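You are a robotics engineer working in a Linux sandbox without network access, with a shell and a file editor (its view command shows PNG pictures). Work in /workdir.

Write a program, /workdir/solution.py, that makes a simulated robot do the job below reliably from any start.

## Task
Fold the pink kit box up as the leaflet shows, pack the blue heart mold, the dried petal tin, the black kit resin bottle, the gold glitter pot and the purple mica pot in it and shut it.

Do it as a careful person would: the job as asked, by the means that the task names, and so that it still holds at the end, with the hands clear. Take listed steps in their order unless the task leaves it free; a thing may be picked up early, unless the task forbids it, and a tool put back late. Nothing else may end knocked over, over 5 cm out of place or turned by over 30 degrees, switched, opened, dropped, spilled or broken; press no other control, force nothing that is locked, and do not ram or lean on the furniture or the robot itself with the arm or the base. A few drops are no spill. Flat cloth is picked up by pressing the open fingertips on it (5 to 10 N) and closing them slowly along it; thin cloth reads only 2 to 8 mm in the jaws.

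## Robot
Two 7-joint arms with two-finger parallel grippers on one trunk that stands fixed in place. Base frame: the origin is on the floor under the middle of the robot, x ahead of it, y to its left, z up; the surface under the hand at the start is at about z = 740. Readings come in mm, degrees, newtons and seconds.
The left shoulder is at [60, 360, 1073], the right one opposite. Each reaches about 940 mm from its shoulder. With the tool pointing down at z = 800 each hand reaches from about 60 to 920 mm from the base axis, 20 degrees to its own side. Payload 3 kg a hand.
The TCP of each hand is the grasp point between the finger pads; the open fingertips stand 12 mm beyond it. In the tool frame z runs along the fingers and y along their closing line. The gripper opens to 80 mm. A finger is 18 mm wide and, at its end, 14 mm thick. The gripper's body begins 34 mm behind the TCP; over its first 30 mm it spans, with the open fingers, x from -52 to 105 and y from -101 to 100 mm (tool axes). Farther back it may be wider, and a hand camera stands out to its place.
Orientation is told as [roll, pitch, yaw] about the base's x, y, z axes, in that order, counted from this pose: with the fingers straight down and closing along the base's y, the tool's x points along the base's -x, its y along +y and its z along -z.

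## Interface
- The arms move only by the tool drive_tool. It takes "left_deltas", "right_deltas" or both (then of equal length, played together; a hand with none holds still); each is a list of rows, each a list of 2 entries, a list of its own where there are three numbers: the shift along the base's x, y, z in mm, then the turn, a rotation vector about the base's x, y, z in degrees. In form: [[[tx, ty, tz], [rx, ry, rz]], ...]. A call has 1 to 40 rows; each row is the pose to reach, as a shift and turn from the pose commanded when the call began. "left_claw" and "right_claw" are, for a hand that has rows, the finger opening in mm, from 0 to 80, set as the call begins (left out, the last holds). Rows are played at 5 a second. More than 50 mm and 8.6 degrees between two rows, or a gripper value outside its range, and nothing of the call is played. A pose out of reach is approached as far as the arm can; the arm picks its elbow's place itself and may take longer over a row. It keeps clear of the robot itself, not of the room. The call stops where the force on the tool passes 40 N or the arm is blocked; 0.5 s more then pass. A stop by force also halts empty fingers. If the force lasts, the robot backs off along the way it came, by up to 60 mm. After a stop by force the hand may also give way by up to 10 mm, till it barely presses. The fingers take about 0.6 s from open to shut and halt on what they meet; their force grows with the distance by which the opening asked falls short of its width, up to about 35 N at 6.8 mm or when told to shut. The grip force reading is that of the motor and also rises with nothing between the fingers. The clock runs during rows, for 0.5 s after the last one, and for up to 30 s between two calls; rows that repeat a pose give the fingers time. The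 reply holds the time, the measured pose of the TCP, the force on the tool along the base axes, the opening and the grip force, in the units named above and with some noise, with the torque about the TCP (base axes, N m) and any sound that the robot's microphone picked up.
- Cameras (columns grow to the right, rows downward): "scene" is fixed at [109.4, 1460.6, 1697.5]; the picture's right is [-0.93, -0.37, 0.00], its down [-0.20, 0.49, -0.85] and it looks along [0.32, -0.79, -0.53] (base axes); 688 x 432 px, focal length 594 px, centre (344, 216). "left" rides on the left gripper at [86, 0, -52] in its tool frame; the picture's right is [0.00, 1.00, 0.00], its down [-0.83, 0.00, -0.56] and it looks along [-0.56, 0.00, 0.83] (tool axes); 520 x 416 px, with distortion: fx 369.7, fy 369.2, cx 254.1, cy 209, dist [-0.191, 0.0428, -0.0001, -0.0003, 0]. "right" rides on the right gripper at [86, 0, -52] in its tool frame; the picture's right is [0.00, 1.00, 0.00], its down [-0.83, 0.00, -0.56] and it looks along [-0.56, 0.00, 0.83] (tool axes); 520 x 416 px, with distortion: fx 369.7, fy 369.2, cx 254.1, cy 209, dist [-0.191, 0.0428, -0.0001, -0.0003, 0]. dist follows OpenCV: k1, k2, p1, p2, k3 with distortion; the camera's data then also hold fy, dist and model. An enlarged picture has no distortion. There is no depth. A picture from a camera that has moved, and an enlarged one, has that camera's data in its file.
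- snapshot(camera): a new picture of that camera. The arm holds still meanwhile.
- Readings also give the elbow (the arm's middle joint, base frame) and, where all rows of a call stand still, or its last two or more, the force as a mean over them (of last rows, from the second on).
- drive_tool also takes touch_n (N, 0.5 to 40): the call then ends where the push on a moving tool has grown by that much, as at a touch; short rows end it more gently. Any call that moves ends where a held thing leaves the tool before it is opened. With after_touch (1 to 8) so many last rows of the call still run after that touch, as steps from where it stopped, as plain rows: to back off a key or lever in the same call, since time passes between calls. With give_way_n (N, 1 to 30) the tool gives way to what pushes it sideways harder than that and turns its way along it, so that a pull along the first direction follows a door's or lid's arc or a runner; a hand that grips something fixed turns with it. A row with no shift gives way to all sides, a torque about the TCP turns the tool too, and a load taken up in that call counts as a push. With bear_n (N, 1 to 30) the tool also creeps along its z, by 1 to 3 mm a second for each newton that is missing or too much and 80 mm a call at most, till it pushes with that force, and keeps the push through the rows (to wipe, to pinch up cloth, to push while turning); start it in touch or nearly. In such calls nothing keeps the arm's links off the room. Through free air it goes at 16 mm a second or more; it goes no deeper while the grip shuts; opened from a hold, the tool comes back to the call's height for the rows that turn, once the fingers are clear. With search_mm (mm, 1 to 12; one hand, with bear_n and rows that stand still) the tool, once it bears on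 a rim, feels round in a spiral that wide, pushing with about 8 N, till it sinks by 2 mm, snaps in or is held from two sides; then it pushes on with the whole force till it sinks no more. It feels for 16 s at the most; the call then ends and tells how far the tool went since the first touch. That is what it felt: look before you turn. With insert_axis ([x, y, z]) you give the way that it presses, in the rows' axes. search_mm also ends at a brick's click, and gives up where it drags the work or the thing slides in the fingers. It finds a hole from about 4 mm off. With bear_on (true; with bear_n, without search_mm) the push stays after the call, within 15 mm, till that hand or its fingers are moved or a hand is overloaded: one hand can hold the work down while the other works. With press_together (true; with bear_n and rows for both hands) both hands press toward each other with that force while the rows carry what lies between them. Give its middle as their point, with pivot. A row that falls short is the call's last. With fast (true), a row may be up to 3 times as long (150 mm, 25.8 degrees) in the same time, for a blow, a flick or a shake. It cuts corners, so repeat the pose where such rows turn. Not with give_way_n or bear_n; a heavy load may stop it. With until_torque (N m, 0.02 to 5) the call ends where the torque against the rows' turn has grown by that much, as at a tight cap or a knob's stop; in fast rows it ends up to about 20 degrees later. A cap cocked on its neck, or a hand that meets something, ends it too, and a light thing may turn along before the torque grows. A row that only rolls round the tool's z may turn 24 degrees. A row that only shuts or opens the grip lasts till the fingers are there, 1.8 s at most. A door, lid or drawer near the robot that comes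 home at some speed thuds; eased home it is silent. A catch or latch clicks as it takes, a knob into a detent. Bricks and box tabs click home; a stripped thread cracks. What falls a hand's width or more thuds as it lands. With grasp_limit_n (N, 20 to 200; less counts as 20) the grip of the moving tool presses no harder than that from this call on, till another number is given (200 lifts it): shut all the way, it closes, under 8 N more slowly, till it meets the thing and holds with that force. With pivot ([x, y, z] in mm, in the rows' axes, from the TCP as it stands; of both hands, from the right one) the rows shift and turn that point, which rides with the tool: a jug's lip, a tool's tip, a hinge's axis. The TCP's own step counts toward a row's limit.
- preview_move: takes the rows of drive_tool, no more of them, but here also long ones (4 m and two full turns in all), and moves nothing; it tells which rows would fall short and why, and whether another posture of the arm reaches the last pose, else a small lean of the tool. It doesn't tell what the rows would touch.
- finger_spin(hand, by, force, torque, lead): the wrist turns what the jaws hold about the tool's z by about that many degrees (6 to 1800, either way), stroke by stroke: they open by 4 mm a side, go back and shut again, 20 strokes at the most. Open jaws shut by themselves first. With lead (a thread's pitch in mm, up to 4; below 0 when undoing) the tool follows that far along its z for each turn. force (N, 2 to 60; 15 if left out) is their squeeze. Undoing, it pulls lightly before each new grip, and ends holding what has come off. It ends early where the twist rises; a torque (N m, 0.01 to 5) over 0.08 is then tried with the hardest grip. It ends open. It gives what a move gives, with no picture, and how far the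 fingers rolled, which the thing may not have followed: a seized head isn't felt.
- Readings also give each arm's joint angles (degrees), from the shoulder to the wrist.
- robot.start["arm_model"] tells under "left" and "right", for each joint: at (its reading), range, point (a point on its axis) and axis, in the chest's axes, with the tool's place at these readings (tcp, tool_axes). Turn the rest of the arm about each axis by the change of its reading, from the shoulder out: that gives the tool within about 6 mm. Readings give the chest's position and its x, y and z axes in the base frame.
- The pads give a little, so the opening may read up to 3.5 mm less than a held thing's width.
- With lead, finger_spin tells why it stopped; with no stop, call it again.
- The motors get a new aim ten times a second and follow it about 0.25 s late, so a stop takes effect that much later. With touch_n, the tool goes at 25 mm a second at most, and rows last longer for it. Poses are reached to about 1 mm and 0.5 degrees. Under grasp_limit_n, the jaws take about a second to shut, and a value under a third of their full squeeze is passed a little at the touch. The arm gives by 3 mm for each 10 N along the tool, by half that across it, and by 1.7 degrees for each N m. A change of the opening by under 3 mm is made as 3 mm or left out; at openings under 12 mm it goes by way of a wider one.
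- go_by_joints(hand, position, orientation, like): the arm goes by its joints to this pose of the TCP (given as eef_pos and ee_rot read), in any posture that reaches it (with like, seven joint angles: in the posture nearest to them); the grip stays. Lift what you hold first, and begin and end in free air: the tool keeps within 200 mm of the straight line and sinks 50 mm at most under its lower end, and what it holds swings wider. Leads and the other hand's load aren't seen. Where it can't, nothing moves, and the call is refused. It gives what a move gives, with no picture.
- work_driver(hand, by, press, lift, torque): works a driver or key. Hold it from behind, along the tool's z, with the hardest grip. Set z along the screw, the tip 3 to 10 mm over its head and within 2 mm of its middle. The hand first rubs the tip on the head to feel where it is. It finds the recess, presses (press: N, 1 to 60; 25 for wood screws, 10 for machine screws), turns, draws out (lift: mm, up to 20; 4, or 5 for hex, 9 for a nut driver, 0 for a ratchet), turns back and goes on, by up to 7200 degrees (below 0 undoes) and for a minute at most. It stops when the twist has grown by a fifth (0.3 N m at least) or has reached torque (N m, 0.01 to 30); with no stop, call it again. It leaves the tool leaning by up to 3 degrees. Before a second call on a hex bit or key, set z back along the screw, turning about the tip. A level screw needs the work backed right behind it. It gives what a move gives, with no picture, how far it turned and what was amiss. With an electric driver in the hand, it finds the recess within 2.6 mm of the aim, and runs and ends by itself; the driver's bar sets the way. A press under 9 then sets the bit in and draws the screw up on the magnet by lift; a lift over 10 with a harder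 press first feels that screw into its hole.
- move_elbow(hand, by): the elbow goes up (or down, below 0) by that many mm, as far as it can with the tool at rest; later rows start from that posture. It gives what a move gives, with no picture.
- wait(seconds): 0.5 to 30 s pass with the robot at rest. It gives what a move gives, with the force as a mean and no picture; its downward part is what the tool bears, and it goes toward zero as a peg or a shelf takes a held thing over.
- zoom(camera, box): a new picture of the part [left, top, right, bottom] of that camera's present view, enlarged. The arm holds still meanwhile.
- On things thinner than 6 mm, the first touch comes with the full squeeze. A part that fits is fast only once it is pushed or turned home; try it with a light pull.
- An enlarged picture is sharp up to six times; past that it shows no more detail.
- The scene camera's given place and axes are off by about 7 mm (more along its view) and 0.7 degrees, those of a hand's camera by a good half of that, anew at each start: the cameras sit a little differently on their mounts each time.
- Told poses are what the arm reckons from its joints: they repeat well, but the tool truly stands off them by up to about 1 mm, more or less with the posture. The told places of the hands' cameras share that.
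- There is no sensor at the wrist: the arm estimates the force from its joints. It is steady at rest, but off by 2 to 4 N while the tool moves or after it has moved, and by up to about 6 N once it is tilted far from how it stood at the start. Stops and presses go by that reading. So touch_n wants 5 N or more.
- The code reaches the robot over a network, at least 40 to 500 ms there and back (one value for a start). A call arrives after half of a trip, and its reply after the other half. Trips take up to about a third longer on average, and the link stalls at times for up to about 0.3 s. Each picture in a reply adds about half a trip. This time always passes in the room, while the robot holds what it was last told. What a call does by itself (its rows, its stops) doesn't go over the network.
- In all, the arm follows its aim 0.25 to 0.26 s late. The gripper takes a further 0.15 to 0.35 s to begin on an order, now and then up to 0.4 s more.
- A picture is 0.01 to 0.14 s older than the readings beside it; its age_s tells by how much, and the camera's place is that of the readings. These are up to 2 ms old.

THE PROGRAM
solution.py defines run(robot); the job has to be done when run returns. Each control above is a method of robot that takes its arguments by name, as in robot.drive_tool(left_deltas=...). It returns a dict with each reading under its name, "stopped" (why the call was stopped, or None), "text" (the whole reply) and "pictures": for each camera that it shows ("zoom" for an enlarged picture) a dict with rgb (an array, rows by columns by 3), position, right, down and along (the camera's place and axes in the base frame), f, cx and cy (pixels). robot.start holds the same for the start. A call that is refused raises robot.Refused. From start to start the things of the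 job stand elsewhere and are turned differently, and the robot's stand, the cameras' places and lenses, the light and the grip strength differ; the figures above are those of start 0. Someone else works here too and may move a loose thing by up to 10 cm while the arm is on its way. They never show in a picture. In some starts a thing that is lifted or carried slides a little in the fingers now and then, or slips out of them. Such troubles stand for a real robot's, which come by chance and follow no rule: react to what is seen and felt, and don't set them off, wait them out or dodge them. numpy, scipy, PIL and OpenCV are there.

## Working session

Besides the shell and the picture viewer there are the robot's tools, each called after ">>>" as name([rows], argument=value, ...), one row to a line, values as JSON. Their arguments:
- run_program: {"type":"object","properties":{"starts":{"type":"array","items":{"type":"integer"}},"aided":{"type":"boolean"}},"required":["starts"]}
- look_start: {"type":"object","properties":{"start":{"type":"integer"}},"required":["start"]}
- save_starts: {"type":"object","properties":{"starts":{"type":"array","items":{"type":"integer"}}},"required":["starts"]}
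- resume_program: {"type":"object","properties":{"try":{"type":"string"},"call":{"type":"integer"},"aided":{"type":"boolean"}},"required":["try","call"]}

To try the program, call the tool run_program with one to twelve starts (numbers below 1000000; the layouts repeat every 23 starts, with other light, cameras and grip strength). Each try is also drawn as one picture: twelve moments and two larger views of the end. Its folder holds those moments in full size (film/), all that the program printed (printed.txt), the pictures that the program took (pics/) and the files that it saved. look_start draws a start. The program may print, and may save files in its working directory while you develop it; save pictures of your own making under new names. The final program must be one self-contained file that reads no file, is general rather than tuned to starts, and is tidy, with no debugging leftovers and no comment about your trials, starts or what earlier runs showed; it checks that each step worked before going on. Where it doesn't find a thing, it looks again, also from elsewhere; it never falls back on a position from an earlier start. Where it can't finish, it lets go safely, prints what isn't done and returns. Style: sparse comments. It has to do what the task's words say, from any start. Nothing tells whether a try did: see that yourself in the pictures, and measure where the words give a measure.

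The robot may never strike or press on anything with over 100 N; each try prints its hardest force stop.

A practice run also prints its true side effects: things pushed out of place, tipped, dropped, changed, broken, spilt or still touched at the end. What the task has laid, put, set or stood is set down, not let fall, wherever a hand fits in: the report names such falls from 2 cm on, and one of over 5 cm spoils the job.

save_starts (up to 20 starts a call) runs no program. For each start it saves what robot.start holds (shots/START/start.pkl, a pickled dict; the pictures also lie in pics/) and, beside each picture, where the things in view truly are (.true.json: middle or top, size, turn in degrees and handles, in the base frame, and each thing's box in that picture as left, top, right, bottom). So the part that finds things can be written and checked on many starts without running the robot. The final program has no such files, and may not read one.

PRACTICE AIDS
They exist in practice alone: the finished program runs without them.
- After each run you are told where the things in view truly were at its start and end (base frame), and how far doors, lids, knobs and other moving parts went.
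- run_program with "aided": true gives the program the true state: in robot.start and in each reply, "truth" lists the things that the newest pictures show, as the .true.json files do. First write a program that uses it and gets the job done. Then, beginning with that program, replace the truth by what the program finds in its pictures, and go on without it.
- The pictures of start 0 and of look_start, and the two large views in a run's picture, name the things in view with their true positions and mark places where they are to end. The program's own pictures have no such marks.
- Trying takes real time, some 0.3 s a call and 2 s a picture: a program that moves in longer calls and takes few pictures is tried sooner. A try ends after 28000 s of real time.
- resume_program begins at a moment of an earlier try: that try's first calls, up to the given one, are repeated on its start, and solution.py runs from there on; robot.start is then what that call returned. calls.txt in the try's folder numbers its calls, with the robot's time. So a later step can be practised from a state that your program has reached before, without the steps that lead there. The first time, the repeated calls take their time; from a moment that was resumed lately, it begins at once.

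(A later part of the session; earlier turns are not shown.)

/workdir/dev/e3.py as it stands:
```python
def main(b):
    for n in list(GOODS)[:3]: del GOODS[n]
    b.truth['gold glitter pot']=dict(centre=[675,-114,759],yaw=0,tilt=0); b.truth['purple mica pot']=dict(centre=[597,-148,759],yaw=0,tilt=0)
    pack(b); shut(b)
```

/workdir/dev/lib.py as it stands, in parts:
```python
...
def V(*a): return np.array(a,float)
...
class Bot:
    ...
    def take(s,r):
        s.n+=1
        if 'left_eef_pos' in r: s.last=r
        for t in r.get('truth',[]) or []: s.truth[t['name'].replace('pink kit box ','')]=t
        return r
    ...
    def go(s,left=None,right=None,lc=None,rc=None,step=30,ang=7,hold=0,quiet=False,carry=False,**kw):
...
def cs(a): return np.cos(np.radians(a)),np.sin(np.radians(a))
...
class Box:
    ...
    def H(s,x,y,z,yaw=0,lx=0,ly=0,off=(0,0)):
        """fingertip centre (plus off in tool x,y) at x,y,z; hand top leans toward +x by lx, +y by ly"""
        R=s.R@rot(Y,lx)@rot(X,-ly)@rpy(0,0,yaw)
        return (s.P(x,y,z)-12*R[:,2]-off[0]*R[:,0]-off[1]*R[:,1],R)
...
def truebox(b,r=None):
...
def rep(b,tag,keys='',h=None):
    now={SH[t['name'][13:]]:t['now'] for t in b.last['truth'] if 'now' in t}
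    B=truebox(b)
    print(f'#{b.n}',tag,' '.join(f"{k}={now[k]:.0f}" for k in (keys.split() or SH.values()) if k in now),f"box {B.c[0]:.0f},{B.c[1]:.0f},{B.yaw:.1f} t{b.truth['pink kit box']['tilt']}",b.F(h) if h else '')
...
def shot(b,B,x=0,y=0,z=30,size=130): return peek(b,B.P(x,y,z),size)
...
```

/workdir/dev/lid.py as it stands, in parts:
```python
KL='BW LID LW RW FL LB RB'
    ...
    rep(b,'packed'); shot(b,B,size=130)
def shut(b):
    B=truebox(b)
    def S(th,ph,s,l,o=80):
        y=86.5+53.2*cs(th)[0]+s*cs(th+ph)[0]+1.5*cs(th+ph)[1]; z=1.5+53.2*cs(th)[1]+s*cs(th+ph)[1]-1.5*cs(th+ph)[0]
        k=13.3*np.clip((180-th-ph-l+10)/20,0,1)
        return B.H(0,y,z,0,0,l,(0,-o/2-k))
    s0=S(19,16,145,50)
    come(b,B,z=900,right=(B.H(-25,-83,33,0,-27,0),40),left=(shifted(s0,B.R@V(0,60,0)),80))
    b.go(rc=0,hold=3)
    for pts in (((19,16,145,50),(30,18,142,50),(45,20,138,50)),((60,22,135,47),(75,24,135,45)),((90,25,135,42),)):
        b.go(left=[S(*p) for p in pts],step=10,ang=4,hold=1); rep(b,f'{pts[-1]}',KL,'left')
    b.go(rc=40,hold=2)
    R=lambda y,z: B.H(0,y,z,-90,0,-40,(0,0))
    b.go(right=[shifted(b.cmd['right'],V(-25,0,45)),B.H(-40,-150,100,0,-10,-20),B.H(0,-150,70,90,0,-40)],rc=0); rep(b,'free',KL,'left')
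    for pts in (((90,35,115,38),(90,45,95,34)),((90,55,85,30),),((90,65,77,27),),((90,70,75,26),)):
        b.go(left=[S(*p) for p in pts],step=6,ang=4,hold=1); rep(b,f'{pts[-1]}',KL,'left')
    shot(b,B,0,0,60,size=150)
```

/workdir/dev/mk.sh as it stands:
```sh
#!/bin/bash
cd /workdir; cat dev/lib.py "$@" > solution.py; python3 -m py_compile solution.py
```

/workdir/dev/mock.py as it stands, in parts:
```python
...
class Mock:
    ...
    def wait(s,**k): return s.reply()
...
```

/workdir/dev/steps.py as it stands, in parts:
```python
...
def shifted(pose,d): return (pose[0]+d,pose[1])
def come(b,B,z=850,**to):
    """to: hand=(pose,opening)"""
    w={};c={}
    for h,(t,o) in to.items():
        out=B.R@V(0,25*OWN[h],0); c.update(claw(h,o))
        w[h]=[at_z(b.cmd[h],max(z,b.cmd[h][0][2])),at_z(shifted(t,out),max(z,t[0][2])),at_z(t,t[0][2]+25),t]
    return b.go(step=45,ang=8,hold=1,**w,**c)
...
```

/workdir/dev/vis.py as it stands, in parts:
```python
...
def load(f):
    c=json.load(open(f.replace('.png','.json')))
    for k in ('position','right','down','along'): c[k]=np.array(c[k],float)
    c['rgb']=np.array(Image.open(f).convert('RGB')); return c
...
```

View /workdir/pics/a.png

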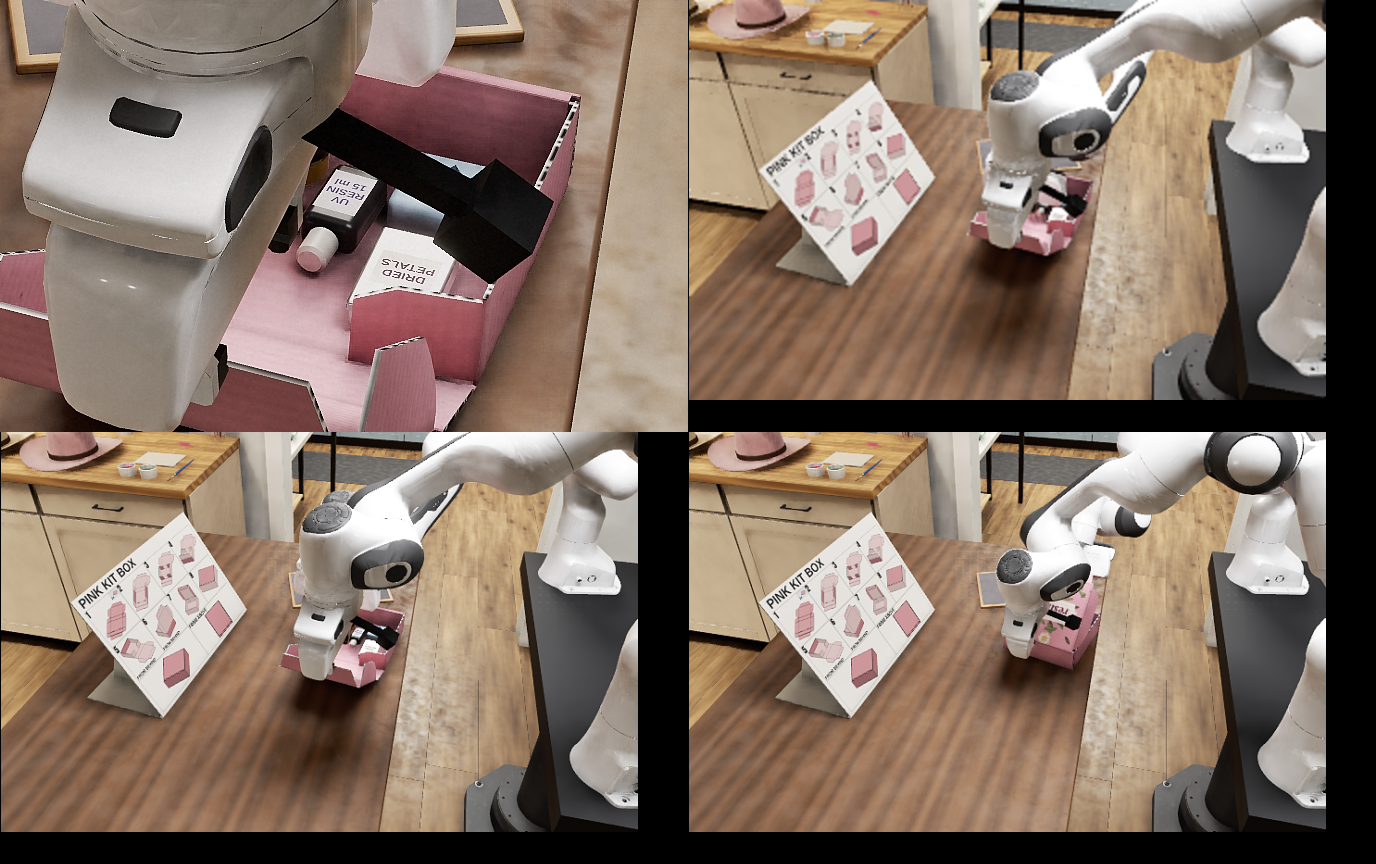

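```bash
cd /workdir; python3 - <<'E'
s=open('dev/lid.py').read()
s=s[:s.index('def shut(b):')]+'''def shut(b):
    B=truebox(b)
    def S(th,ph,s,l,o=80):
        y=86.5+53.2*cs(th)[0]+s*cs(th+ph)[0]+1.5*cs(th+ph)[1]; z=1.5+53.2*cs(th)[1]+s*cs(th+ph)[1]-1.5*cs(th+ph)[0]
        k=13.3*np.clip((l-(180-th-ph)+10)/-20+1,0,1)
        return B.H(0,y,z,0,0,l,(0,-o/2-k))
    def T(lam,z=42,o=80):
        """rear pad on the back wall, front fingertip on the lid"""
        c,s=cs(lam); f=lambda l,k: (88.5-(o+k)*cs(l)[0]-86.5)*s+(z+(o+k)*cs(l)[1]-54.7)*c-1.5
        ls=np.arange(0,80,.1); l=ls[np.argmax(np.minimum(f(ls,0),f(ls,13.3))>0)]
        return B.H(0,88.5,z,0,0,l,(0,o/2))
    R=lambda y,z,l=40: B.H(0,y,z,90,0,-l)
    s0=S(19,16,140,50)
    come(b,B,z=900,right=(R(-99,35,30),0),left=(shifted(s0,B.R@V(0,60,0)),80))
    for pts in (((19,16,140,50),(30,18,140,50),(45,20,140,50)),((60,22,141,50),(75,24,142,50)),((88,27,143,50),),((86,32,110,50),(84,36,80,52))):
        b.go(left=[S(*p) for p in pts],step=10,ang=4,hold=1); rep(b,f'{pts[-1]}',KL,'left')
    for ls in ((52,),(45,),(37,)):
        b.go(left=[T(l) for l in ls],step=6,ang=3,hold=1); rep(b,f'T{ls}',KL,'left')
    b.go(right=[R(-130,60),R(-135,105)],hold=1); rep(b,'free',KL,'left')
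    b.go(left=[T(l) for l in (28,19)],step=6,ang=3,hold=1); rep(b,'19',KL,'left')
    b.go(right=[R(-105,98),R(-95,87),R(-85,78),R(-76,72)],step=5,hold=2); rep(b,'tuck',KL,'right')
    b.go(left=T(11),step=4,ang=2,hold=1); rep(b,'11',KL,'left')
    b.go(right=[R(-100,80),R(-150,130)],step=15,hold=1); rep(b,'off',KL,'left')
    b.go(left=[T(5),T(-1)],step=3,ang=2,hold=2); rep(b,'down',KL,'left')
    b.go(left=[shifted(T(10),B.R@V(0,10,10)),shifted(T(10),B.R@V(0,100,150))],step=20,hold=1); rep(b,'away')
    b.take(b.r.wait(seconds=3)); rep(b,'wait')
    shot(b,B,0,0,40,size=150)
'''
open('dev/lid.py','w').write(s)
open('dev/e3.py','w').write('def main(b):\n    shut(b)\n')
E
bash dev/mk.sh dev/steps.py dev/lid.py dev/e3.py; cat dev/mock.py
```

```text
import sys,pickle,json,numpy as np,runpy,io,contextlib
from scipy.spatial.transform import Rotation as Rot
G=runpy.run_path('solution.py')
class Mock:
    mock=1
    class Refused(Exception): pass
    def __init__(s,i):
        st=pickle.load(open(f'shots/{i}/start.pkl','rb'))
        s.p={h:(np.array(st[h+'_eef_pos']),G['rpy'](*st[h+'_ee_rot'])) for h in ('left','right')}
        s.T=[t for t in json.load(open(f'shots/{i}/pics/000_scene.true.json'))['things'] if 'now' not in t]
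        s.w={'left':80,'right':80}; s.start=s.reply(); s.start['pictures']=st['pictures']
    def put(s,B): s.T[0].update(centre=list(B.c),yaw=B.yaw)
    def reply(s):
        r=dict(stopped=None,text='time_s',truth=s.T,pictures={})
        for h,(p,R) in s.p.items():
            r[h+'_eef_pos']=list(p); r[h+'_ee_rot']=list(Rot.from_matrix(R@G['R0']).as_euler('xyz',degrees=True)); r[h+'_wrist_force']=[0,0,0]; r[h+'_width']=s.w[h]
        return r
    def drive_tool(s,**k):
        stop=None
        for h in s.p:
            if h+'_deltas' in k:
                d=k[h+'_deltas'][-1]; p,R=s.p[h]; p=p+d[0]
                if 'touch_n' in k and p[2]<755: p[2]=755; stop='as much as was asked'
                s.p[h]=(p,Rot.from_rotvec(d[1],degrees=True).as_matrix()@R); s.w[h]=k.get(h+'_claw',s.w[h])
        r=s.reply(); r['stopped']=stop; return r
    def zoom(s,**k): return s.reply()
    def wait(s,**k): return s.reply()
seen=set()
for i in map(int,sys.argv[1:]):
    o=io.StringIO()
    with contextlib.redirect_stdout(o): G['run'](Mock(i))
    for l in o.getvalue().split('\n'):
        if ('??' in l or 'abort' in l) and l not in seen and len(seen)<25: seen.add(l); print(i,l)
```

>>> resume_program(try="040_start5", call=153, aided=true)

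```text
start 5: the program ran to its end; ended at 447 s after 18 calls; force stops 0; side effects: none; picture: runs/041_start5/film.png
truly, at the start (base frame, mm): pink kit box middle [640.0, 183.0, 741.0], turned -6.0 degrees; blue heart mold middle [793.0, -162.0, 757.0], turned -76.0 degrees; pink kit box inside top [640.0, 184.0, 743.0], turned -6.0 degrees; dried petal tin middle [671.0, -206.0, 757.0], turned -68.0 degrees; black kit resin bottle middle [760.0, -84.0, 758.0], turned -67.0 degrees; gold glitter pot middle [675.0, -114.0, 759.0], turned -61.0 degrees; purple mica pot middle [597.0, -148.0, 759.0], turned -79.0 degrees; pink kit box left side middle [522.0, 196.0, 741.0], turned to 0.0 degrees (shut 90.0, open 0.0); pink kit box left front ear middle [510.0, 84.0, 741.0], turned to -0.0 degrees (shut 90.0, open 0.0); pink kit box left back ear middle [535.0, 307.0, 741.0], turned to 0.0 degrees (shut 90.0, open 0.0); pink kit box front wall middle [627.0, 70.0, 741.0], turned to -0.0 degrees (shut 90.0, open 0.0); pink kit box wall top middle [624.0, 40.0, 741.0], turned to -0.0 degrees (shut 90.0, open 0.0); pink kit box back wall middle [652.0, 295.0, 741.0], turned to -0.0 degrees (shut 90.0, open 0.0); pink kit box inner wall middle [621.0, 11.0, 741.0], turned to -0.0 degrees (shut 90.0, open 0.0); pink kit box right side middle [757.0, 170.0, 741.0], turned to 0.0 degrees (shut 90.0, open 0.0); pink kit box right front ear middle [745.0, 58.0, 741.0], turned to -0.0 degrees (shut 90.0, open 0.0)
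truly, at the end (base frame, mm): pink kit box middle [599.0, 78.0, 741.0], turned -9.0 degrees; pink kit box inside top [599.0, 80.0, 743.0], turned -9.0 degrees; dried petal tin middle [562.0, 123.0, 752.0], turned -8.0 degrees; black kit resin bottle middle [603.0, 78.0, 753.0], turned -12.0 degrees; pink kit box wall top middle [586.0, -4.0, 795.0], turned to 85.0 degrees (shut 90.0, open 0.0); pink kit box front wall middle [585.0, -7.0, 768.0], turned to 89.5 degrees (shut 90.0, open 0.0); pink kit box inner wall middle [587.0, 0.0, 769.0], turned to 94.2 degrees (shut 90.0, open 0.0); pink kit box lid flap middle [587.0, 4.0, 772.0], turned to 87.3 degrees (shut 90.0, open 0.0); pink kit box lid middle [600.0, 85.0, 794.0], turned to 92.5 degrees (shut 90.0, open 0.0); kit goods board middle [694.0, -152.0, 744.0], turned -71.0 degrees; pink kit box back wall middle [612.0, 165.0, 768.0], turned to 87.7 degrees (shut 90.0, open 0.0); pink kit box left lid wing middle [515.0, 95.0, 774.0], turned to 94.5 degrees (shut 90.0, open 0.0); pink kit box right lid wing middle [683.0, 69.0, 774.0], turned to 95.0 degrees (shut 90.0, open 0.0); pink kit box left side middle [508.0, 92.0, 768.0], turned to 89.3 degrees (shut 90.0, open 0.0); pink kit box right side middle [689.0, 64.0, 768.0], turned to 89.3 degrees (shut 90.0, open 0.0); pink kit box right back ear middle [673.0, 151.0, 768.0], turned to 89.6 degrees (shut 90.0, open 0.0)
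truly, parts that move: pink kit box left side turns from 90 (shut) to 0 (open) degrees: 0 at the start, 0 to 89.3 on the way, 89.3 at the end; pink kit box left front ear turns from 90 (shut) to 0 (open) degrees: -0 at the start, -0 to -0 on the way, -0 at the end; pink kit box left back ear turns from 90 (shut) to 0 (open) degrees: 0 at the start, 0 to 90 on the way, 89.9 at the end; pink kit box front wall turns from 90 (shut) to 0 (open) degrees: -0 at the start, -0 to 89.5 on the way, 89.5 at the end; pink kit box wall top turns from 90 (shut) to 0 (open) degrees: -0 at the start, -0 to 85 on the way, 85 at the end; pink kit box back wall turns from 90 (shut) to 0 (open) degrees: -0 at the start, -0 to 90.5 on the way, 87.7 at the end; pink kit box inner wall turns from 90 (shut) to 0 (open) degrees: -0 at the start, -0 to 94.4 on the way, 94.2 at the end; pink kit box right side turns from 90 (shut) to 0 (open) degrees: 0 at the start, 0 to 89.3 on the way, 89.3 at the end
#2 (45, 20, 140, 50) BW=39 LID=28 LW=95 RW=96 FL=55 box 599,79,-8.9 t0 [ 1.2 -0.9 -1.3]
#3 (75, 24, 142, 50) BW=62 LID=40 LW=95 RW=95 FL=55 box 599,79,-8.8 t1 [ 2.5  0.6 -1.9]
#4 (88, 27, 143, 50) BW=78 LID=39 LW=95 RW=95 FL=55 LB=89 RB=89 box 599,79,-9.0 t0 [ 1.5  0.4 -1.2]
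#5 (84, 36, 80, 52) BW=78 LID=44 LW=95 RW=95 LB=89 RB=89 box 599,79,-9.0 t0 [1.9 1.2 0.4]
#6 T(52,) BW=87 LID=41 LW=95 RW=95 LB=89 RB=89 box 599,78,-9.0 t0 [-0.4 -1.  -1.1]
#7 T(45,) BW=90 LID=42 LW=95 RW=95 LB=90 RB=90 box 599,78,-9.0 t0 [1.7 0.6 1. ]
#8 T(37,) BW=90 LID=50 LW=95 RW=95 FL=55 LB=90 RB=90 box 599,78,-9.0 t0 [2.  0.5 0. ]
#9 free BW=90 LID=49 LW=95 RW=95 FL=55 LB=90 RB=90 box 599,76,-9.0 t0 [-0.1 -0.6  1.3]
#10 19 BW=90 LID=66 LW=95 RW=95 FL=55 LB=90 RB=90 box 598,72,-9.0 t0 [0.3 0.  0.8]
#11 tuck BW=86 LID=75 LW=95 RW=95 FL=104 LB=89 RB=89 box 599,79,-9.0 t0 [-2.2 -5.3  1.4]
#12 11 BW=87 LID=79 LW=95 RW=95 FL=107 LB=89 RB=89 box 599,79,-9.0 t0 [-0.3  3.5  4.9]
#13 off BW=87 LID=82 LW=95 RW=95 FL=92 LB=89 RB=89 box 599,79,-8.8 t0 [-0.5 -0.8  1.3]
#14 down BW=88 LID=92 LW=94 RW=95 FL=88 LB=90 RB=90 box 599,78,-8.8 t0 [-0.3  0.   0.5]
#15 away LS=89 RF=90 FW=90 WT=85 IW=94 BW=88 LID=92 LW=94 RW=95 FL=87 box 599,78,-8.9 t0 
#16 wait LS=89 RF=90 FW=90 WT=85 IW=94 BW=88 LID=92 LW=94 RW=95 FL=87 box 599,78,-8.9 t0
```

```bash
cd /workdir; d=runs/041_start5; cp $d/pics/*zoom.png pics/a.png; ls $d/pics
```

```text
218_scene.json
218_scene.png
219_zoom.json
219_zoom.png
```

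View /workdir/runs/041_start5/film.png

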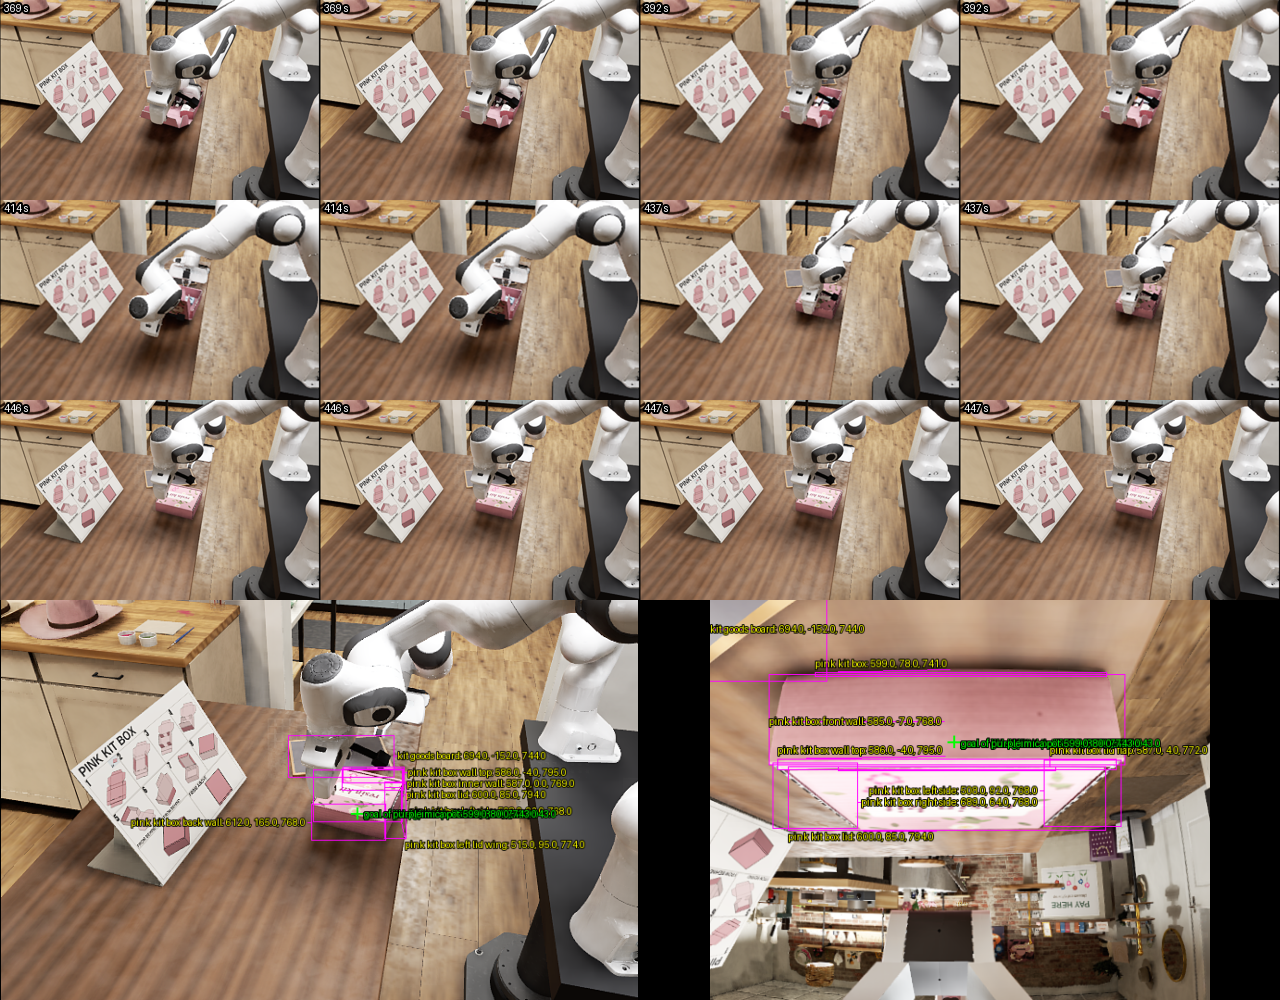

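```bash
cd /workdir; python3 - <<'E'
from PIL import Image
import json
W,H=312,250
M=Image.new('RGB',(W*5,H*4))
for i in range(20):
    M.paste(Image.open(f'shots/{i}/pics/000_left.png').resize((W,H),Image.LANCZOS),(i%5*W,i//5*H))
M.save('pics/a.png')
for i in range(20):
    T=json.load(open(f'shots/{i}/pics/000_scene.true.json'))['things']
    d={t['name']:t for t in T}
    b=d['pink kit box']; print(i,b['centre'],b['yaw'],b.get('size'),[ (d[k]['centre'][:2],d[k]['yaw']) for k in d if 'board' in k])
print(T[0]); print([t for t in T if 'now' in t][0]); print([t for t in T if 'now' not in t][1:])
E
cat dev/vis.py; cat start0/pics/000_left.json
```

```text
0 [615.0, 173.0, 741.0] 0.0 [183.0, 173.0, 3.0] [([657.0, -153.0], -88.0)]
1 [666.0, 219.0, 741.0] -22.0 [183.0, 173.0, 3.0] [([687.0, -145.0], -91.0)]
2 [679.0, 169.0, 741.0] 17.0 [183.0, 173.0, 3.0] [([694.0, -141.0], -97.0)]
3 [605.0, 142.0, 741.0] 5.0 [183.0, 173.0, 3.0] []
4 [676.0, 185.0, 741.0] -9.0 [183.0, 173.0, 3.0] [([700.0, -156.0], -101.0)]
5 [640.0, 183.0, 741.0] -6.0 [183.0, 173.0, 3.0] []
6 [674.0, 184.0, 741.0] 4.0 [183.0, 173.0, 3.0] [([702.0, -146.0], -79.0)]
7 [624.0, 202.0, 741.0] 15.0 [183.0, 173.0, 3.0] [([665.0, -145.0], -83.0)]
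8 [652.0, 160.0, 741.0] -31.0 [183.0, 173.0, 3.0] [([692.0, -156.0], -84.0)]
9 [670.0, 193.0, 741.0] 31.0 [183.0, 173.0, 3.0] []
10 [637.0, 213.0, 741.0] 0.0 [183.0, 173.0, 3.0] []
11 [636.0, 217.0, 741.0] 12.0 [183.0, 173.0, 3.0] []
12 [617.0, 198.0, 741.0] -15.0 [183.0, 173.0, 3.0] [([659.0, -147.0], -91.0)]
13 [593.0, 173.0, 741.0] 4.0 [183.0, 173.0, 3.0] []
14 [649.0, 187.0, 741.0] 24.0 [183.0, 173.0, 3.0] [([700.0, -146.0], -102.0)]
15 [708.0, 176.0, 741.0] 5.0 [183.0, 173.0, 3.0] [([675.0, -148.0], -100.0)]
16 [609.0, 185.0, 741.0] 7.0 [183.0, 173.0, 3.0] [([651.0, -144.0], -96.0)]
17 [624.0, 202.0, 741.0] -7.0 [183.0, 173.0, 3.0] [([679.0, -141.0], -90.0)]
18 [655.0, 206.0, 741.0] 9.0 [183.0, 173.0, 3.0] [([684.0, -151.0], -101.0)]
19 [628.0, 176.0, 741.0] 35.0 [183.0, 173.0, 3.0] [([676.0, -153.0], -77.0)]
{'name': 'pink kit box', 'centre': [628.0, 176.0, 741.0], 'size': [183.0, 173.0, 3.0], 'yaw': 35.0, 'tilt': 0, 'foot_top_z': [740.0, 743.0], 'box': [272, 191, 358, 250]}
{'name': 'pink kit box back wall', 'centre': [564.0, 270.0, 741.0], 'moves': 'turns', 'axis': [0.82, 0.57, 0.0], 'pivot': [579.0, 248.0, 741.0], 'now': -0.0, 'shut_open': [90.0, 0.0], 'box': [273, 245, 360, 270]}
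[{'name': 'blue heart mold', 'centre': [774.0, -175.0, 757.0], 'size': [48.0, 48.0, 18.0], 'yaw': -82.0, 'tilt': 0, 'foot_top_z': [748.0, 766.0]}, {'name': 'pink kit box inside', 'top': [628.0, 178.0, 743.0], 'size': [156.0, 136.0], 'yaw': 35.0}, {'name': 'dried petal tin', 'centre': [647.0, -203.0, 757.0], 'size': [40.0, 62.0, 18.0], 'yaw': -74.0, 'tilt': 0, 'foot_top_z': [748.0, 766.0], 'box': [371, 115, 397, 132]}, {'name': 'black kit resin bottle', 'centre': [750.0, -93.0, 758.0], 'size': [30.0, 72.0, 20.0], 'yaw': -73.0, 'tilt': 0, 'foot_top_z': [748.0, 768.0], 'box': [333, 130, 343, 141]}, {'name': 'gold glitter pot', 'centre': [662.0, -113.0, 759.0], 'size': [40.0, 40.0, 22.0], 'yaw': -67.0, 'tilt': 0, 'foot_top_z': [748.0, 770.0], 'box': [355, 132, 370, 147]}, {'name': 'purple mica pot', 'centre': [581.0, -137.0, 759.0], 'size': [40.0, 40.0, 22.0], 'yaw': -85.0, 'tilt': 0, 'foot_top_z': [748.0, 770.0], 'box': [387, 137, 403, 152]}, {'name': 'kit goods board', 'centre': [676.0, -153.0, 744.0], 'size': [180.0, 280.0, 8.0], 'yaw': -77.0, 'tilt': 0, 'foot_top_z': [740.0, 748.0], 'box': [325, 113, 424, 167]}]
import numpy as np, cv2, json
from PIL import Image
def load(f):
    c=json.load(open(f.replace('.png','.json')))
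    for k in ('position','right','down','along'): c[k]=np.array(c[k],float)
    c['rgb']=np.array(Image.open(f).convert('RGB')); return c
def project(c,P):
    d=np.asarray(P,float)-c['position']; z=d@c['along']; x=d@c['right']/z; y=d@c['down']/z
    if 'dist' in c:
        k1,k2,p1,p2,k3=c['dist']; r2=x*x+y*y; s=1+k1*r2+k2*r2*r2+k3*r2**3
        x,y=x*s+2*p1*x*y+p2*(r2+2*x*x),y*s+p1*(r2+2*y*y)+2*p2*x*y
    return np.stack([c['cx']+c['f']*x,c['cy']+c.get('fy',c['f'])*y],-1)
def ortho(c,o,ex,ey,xr,yr,res):
    xs=np.arange(xr[0],xr[1],res); ys=np.arange(yr[1],yr[0],-res)
    P=np.array(o,float)+xs[None,:,None]*np.array(ex,float)+ys[:,None,None]*np.array(ey,float)
    uv=(project(c,P)-0.5).astype(np.float32)
    return cv2.remap(c['rgb'],uv[...,0],uv[...,1],cv2.INTER_CUBIC)
def grid(im,xr,yr,res,step=10):
    o=im.copy()
    for x in range(int(np.ceil(xr[0]/step))*step,int(xr[1]),step):
        u=int(round((x-xr[0])/res)); cv2.line(o,(u,0),(u,im.shape[0]),(0,0,255) if x%50==0 else (0,120,0),1)
    for y in range(int(np.ceil(yr[0]/step))*step,int(yr[1]),step):
        v=int(round((yr[1]-y)/res)); cv2.line(o,(0,v),(im.shape[1],v),(0,0,255) if y%50==0 else (0,120,0),1)
    o=cv2.addWeighted(o,0.3,im,0.7,0)
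    for x in range(int(np.ceil(xr[0]/50))*50,int(xr[1]),50): cv2.putText(o,str(x),(int((x-xr[0])/res),12),0,0.45,(255,255,0),1)
    for y in range(int(np.ceil(yr[0]/50))*50,int(yr[1]),50): cv2.putText(o,str(y),(0,int((yr[1]-y)/res)),0,0.45,(255,255,0),1)
    return o
{"position": [561.9, 239.8, 1131.4], "right": [-0.0009, 1.0, -0.002], "down": [0.8264, 0.0019, 0.5632], "along": [0.5632, -0.0011, -0.8264], "f": 369.7, "cx": 254.1, "cy": 209.0, "fy": 369.2, "dist": [-0.191, 0.0428, -0.0001, -0.0003, 0], "model": "radial", "age_s": 0.036}
```

View /workdir/pics/a.png

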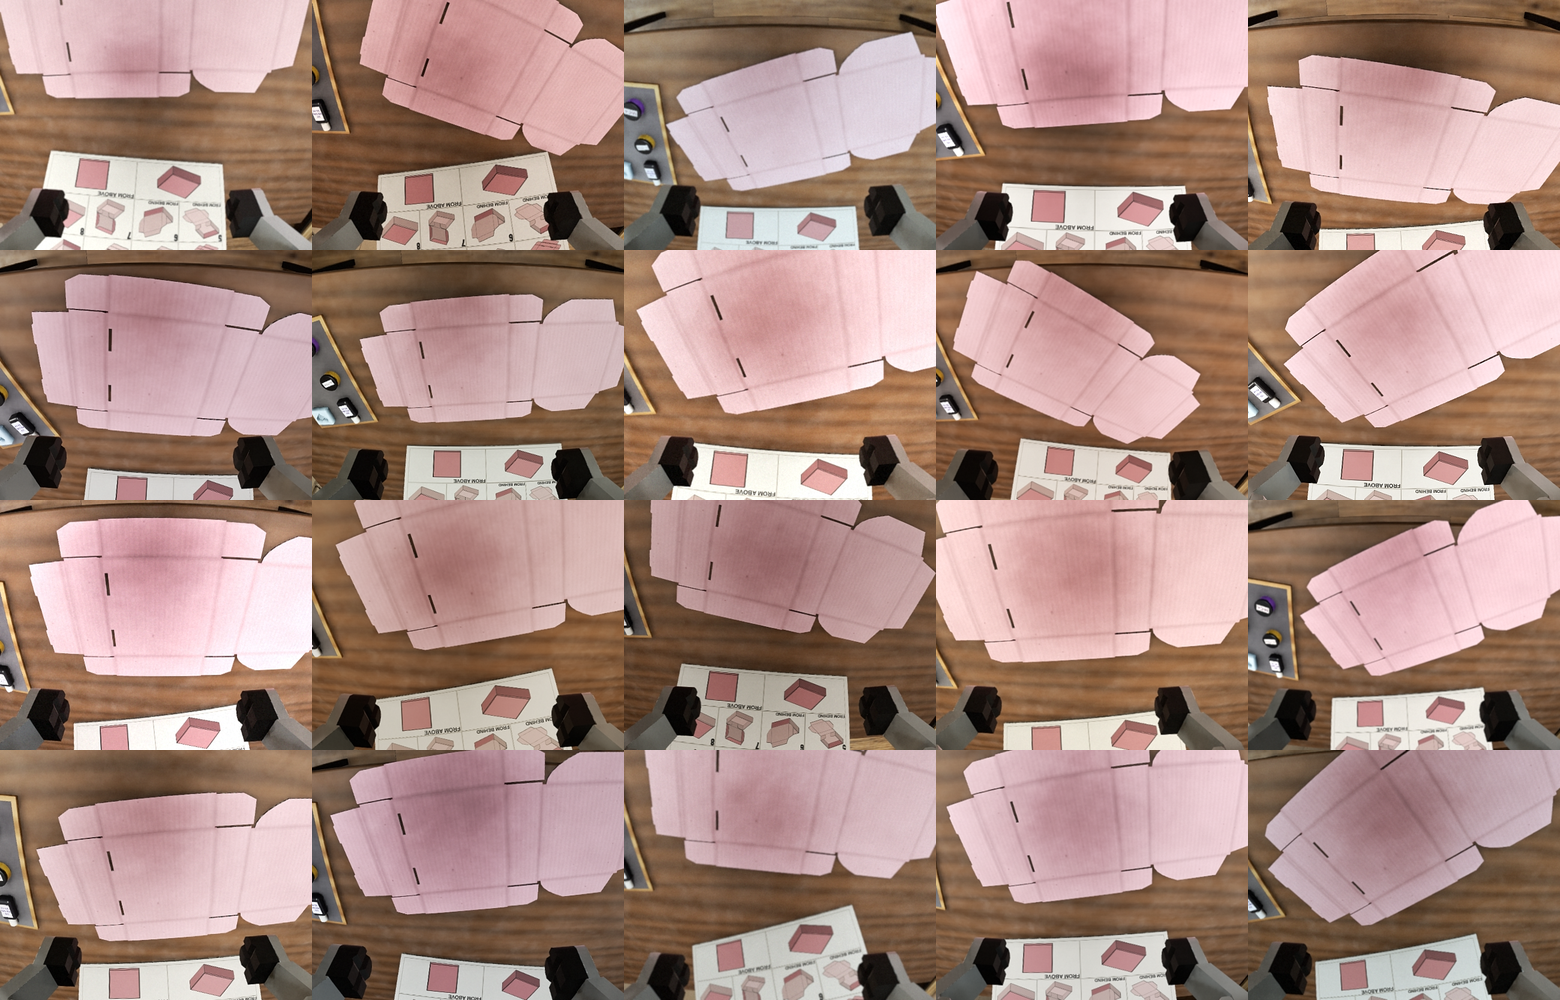

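```bash
cd /workdir; df -h . | tail -1; cat > t9.py <<'E'
import numpy as np
from scipy.optimize import differential_evolution
import itertools
# w = closing width, L = other
IT=[(48,48,0),(40,62,0),(30,72,0),(40,40,1),(40,40,1)]
def rect(c,hx,hy): return np.array([c[0]-hx,c[0]+hx,c[1]-hy,c[1]+hy])
def gap(a,b,ra=0,rb=0):
    dx=max(a[0]-b[1],b[0]-a[1]); dy=max(a[2]-b[3],b[2]-a[3])
    return (np.hypot(dx,dy) if dx>0 and dy>0 else max(dx,dy))-ra-rb
EARS=[np.array([-92,-40,79,84]),np.array([40,92,79,84])]
def score(p,ax):
    m=[];S=[]
    for i,(w,L,rd) in enumerate(IT):
        c=p[2*i:2*i+2]; a=ax[i]; h=(w/2,L/2) if a==0 else (L/2,w/2)
        R=rect(c,*h); body=(rect(c,0,0),20) if rd else (R,0)
        m+=[R[0]+80,80-R[1],R[2]+68,72-R[3]]
        F=rect(c,w/2+3.5+13.3,9) if a==0 else rect(c,9,w/2+3.5+13.3)
        G=rect(c,w/2+3.5+24,11) if a==0 else rect(c,11,w/2+3.5+24)
        m+=[G[0]+90,90-G[1],G[2]+78]+[gap(G,e) for e in EARS]
        for s,r in S: m+=[gap(body[0],s,body[1],r)-1,gap(F,s,0,r)+1]
        S.append(body)
    return -min(m)
for ax in [(0,0,0,1,1),(0,0,0,0,1),(0,0,0,1,0),(0,1,0,0,1),(1,0,0,0,1),(0,0,1,0,0),(1,1,0,0,0),(1,1,1,0,0),(1,1,1,1,1),(0,0,0,0,0),(1,0,0,1,1),(0,1,1,0,1)]:
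    best=min((differential_evolution(score,[(-60,60)]*10,args=(ax,),seed=s,maxiter=150,popsize=8,tol=1e-3,polish=False) for s in range(2)),key=lambda r:r.fun)
    print(ax,round(-best.fun,1),best.x.round().reshape(5,2).tolist(),flush=True)
E
timeout 500 python3 t9.py
```

```text
/dev/vda        252G  1.7G   80G   3% /
(0, 0, 0, 1, 1) 1.0 [[37.0, -29.0], [38.0, 37.0], [-46.0, -30.0], [-10.0, -20.0], [-25.0, 49.0]]
(0, 0, 0, 0, 1) 4.6 [[-29.0, -37.0], [37.0, -32.0], [-43.0, 30.0], [38.0, 25.0], [-2.0, 47.0]]
(0, 0, 0, 1, 0) 3.2 [[-35.0, -36.0], [-39.0, 28.0], [44.0, 24.0], [5.0, 45.0], [33.0, -45.0]]
(0, 1, 0, 0, 1) 2.5 [[-7.0, -42.0], [-42.0, 6.0], [45.0, -5.0], [-35.0, 50.0], [12.0, 48.0]]
(1, 0, 0, 0, 1) 3.4 [[-47.0, -22.0], [-35.0, 38.0], [44.0, -28.0], [36.0, 37.0], [4.0, -22.0]]
(0, 0, 1, 0, 0) 0.6 [[-32.0, 47.0], [39.0, 31.0], [-39.0, -35.0], [-28.0, 2.0], [39.0, -43.0]]
(1, 1, 0, 0, 0) 0.1 [[-7.0, -2.0], [49.0, -20.0], [-47.0, 33.0], [37.0, 42.0], [-38.0, -47.0]]
(1, 1, 1, 0, 0) 2.7 [[-52.0, -24.0], [35.0, 2.0], [-38.0, 34.0], [29.0, -43.0], [38.0, 48.0]]
(1, 1, 1, 1, 1) 1.8 [[11.0, -24.0], [-47.0, -22.0], [42.0, 33.0], [-18.0, 42.0], [58.0, -25.0]]
(0, 0, 0, 0, 0) 1.7 [[25.0, 1.0], [-37.0, 39.0], [-40.0, -30.0], [37.0, 50.0], [33.0, -46.0]]
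(1, 0, 0, 1, 1) 1.6 [[-54.0, -14.0], [10.0, -35.0], [28.0, 34.0], [58.0, -19.0], [-15.0, 37.0]]
(0, 1, 1, 0, 1) 2.2 [[-36.0, 45.0], [44.0, -7.0], [27.0, 51.0], [-6.0, -45.0], [-57.0, -18.0]]
```

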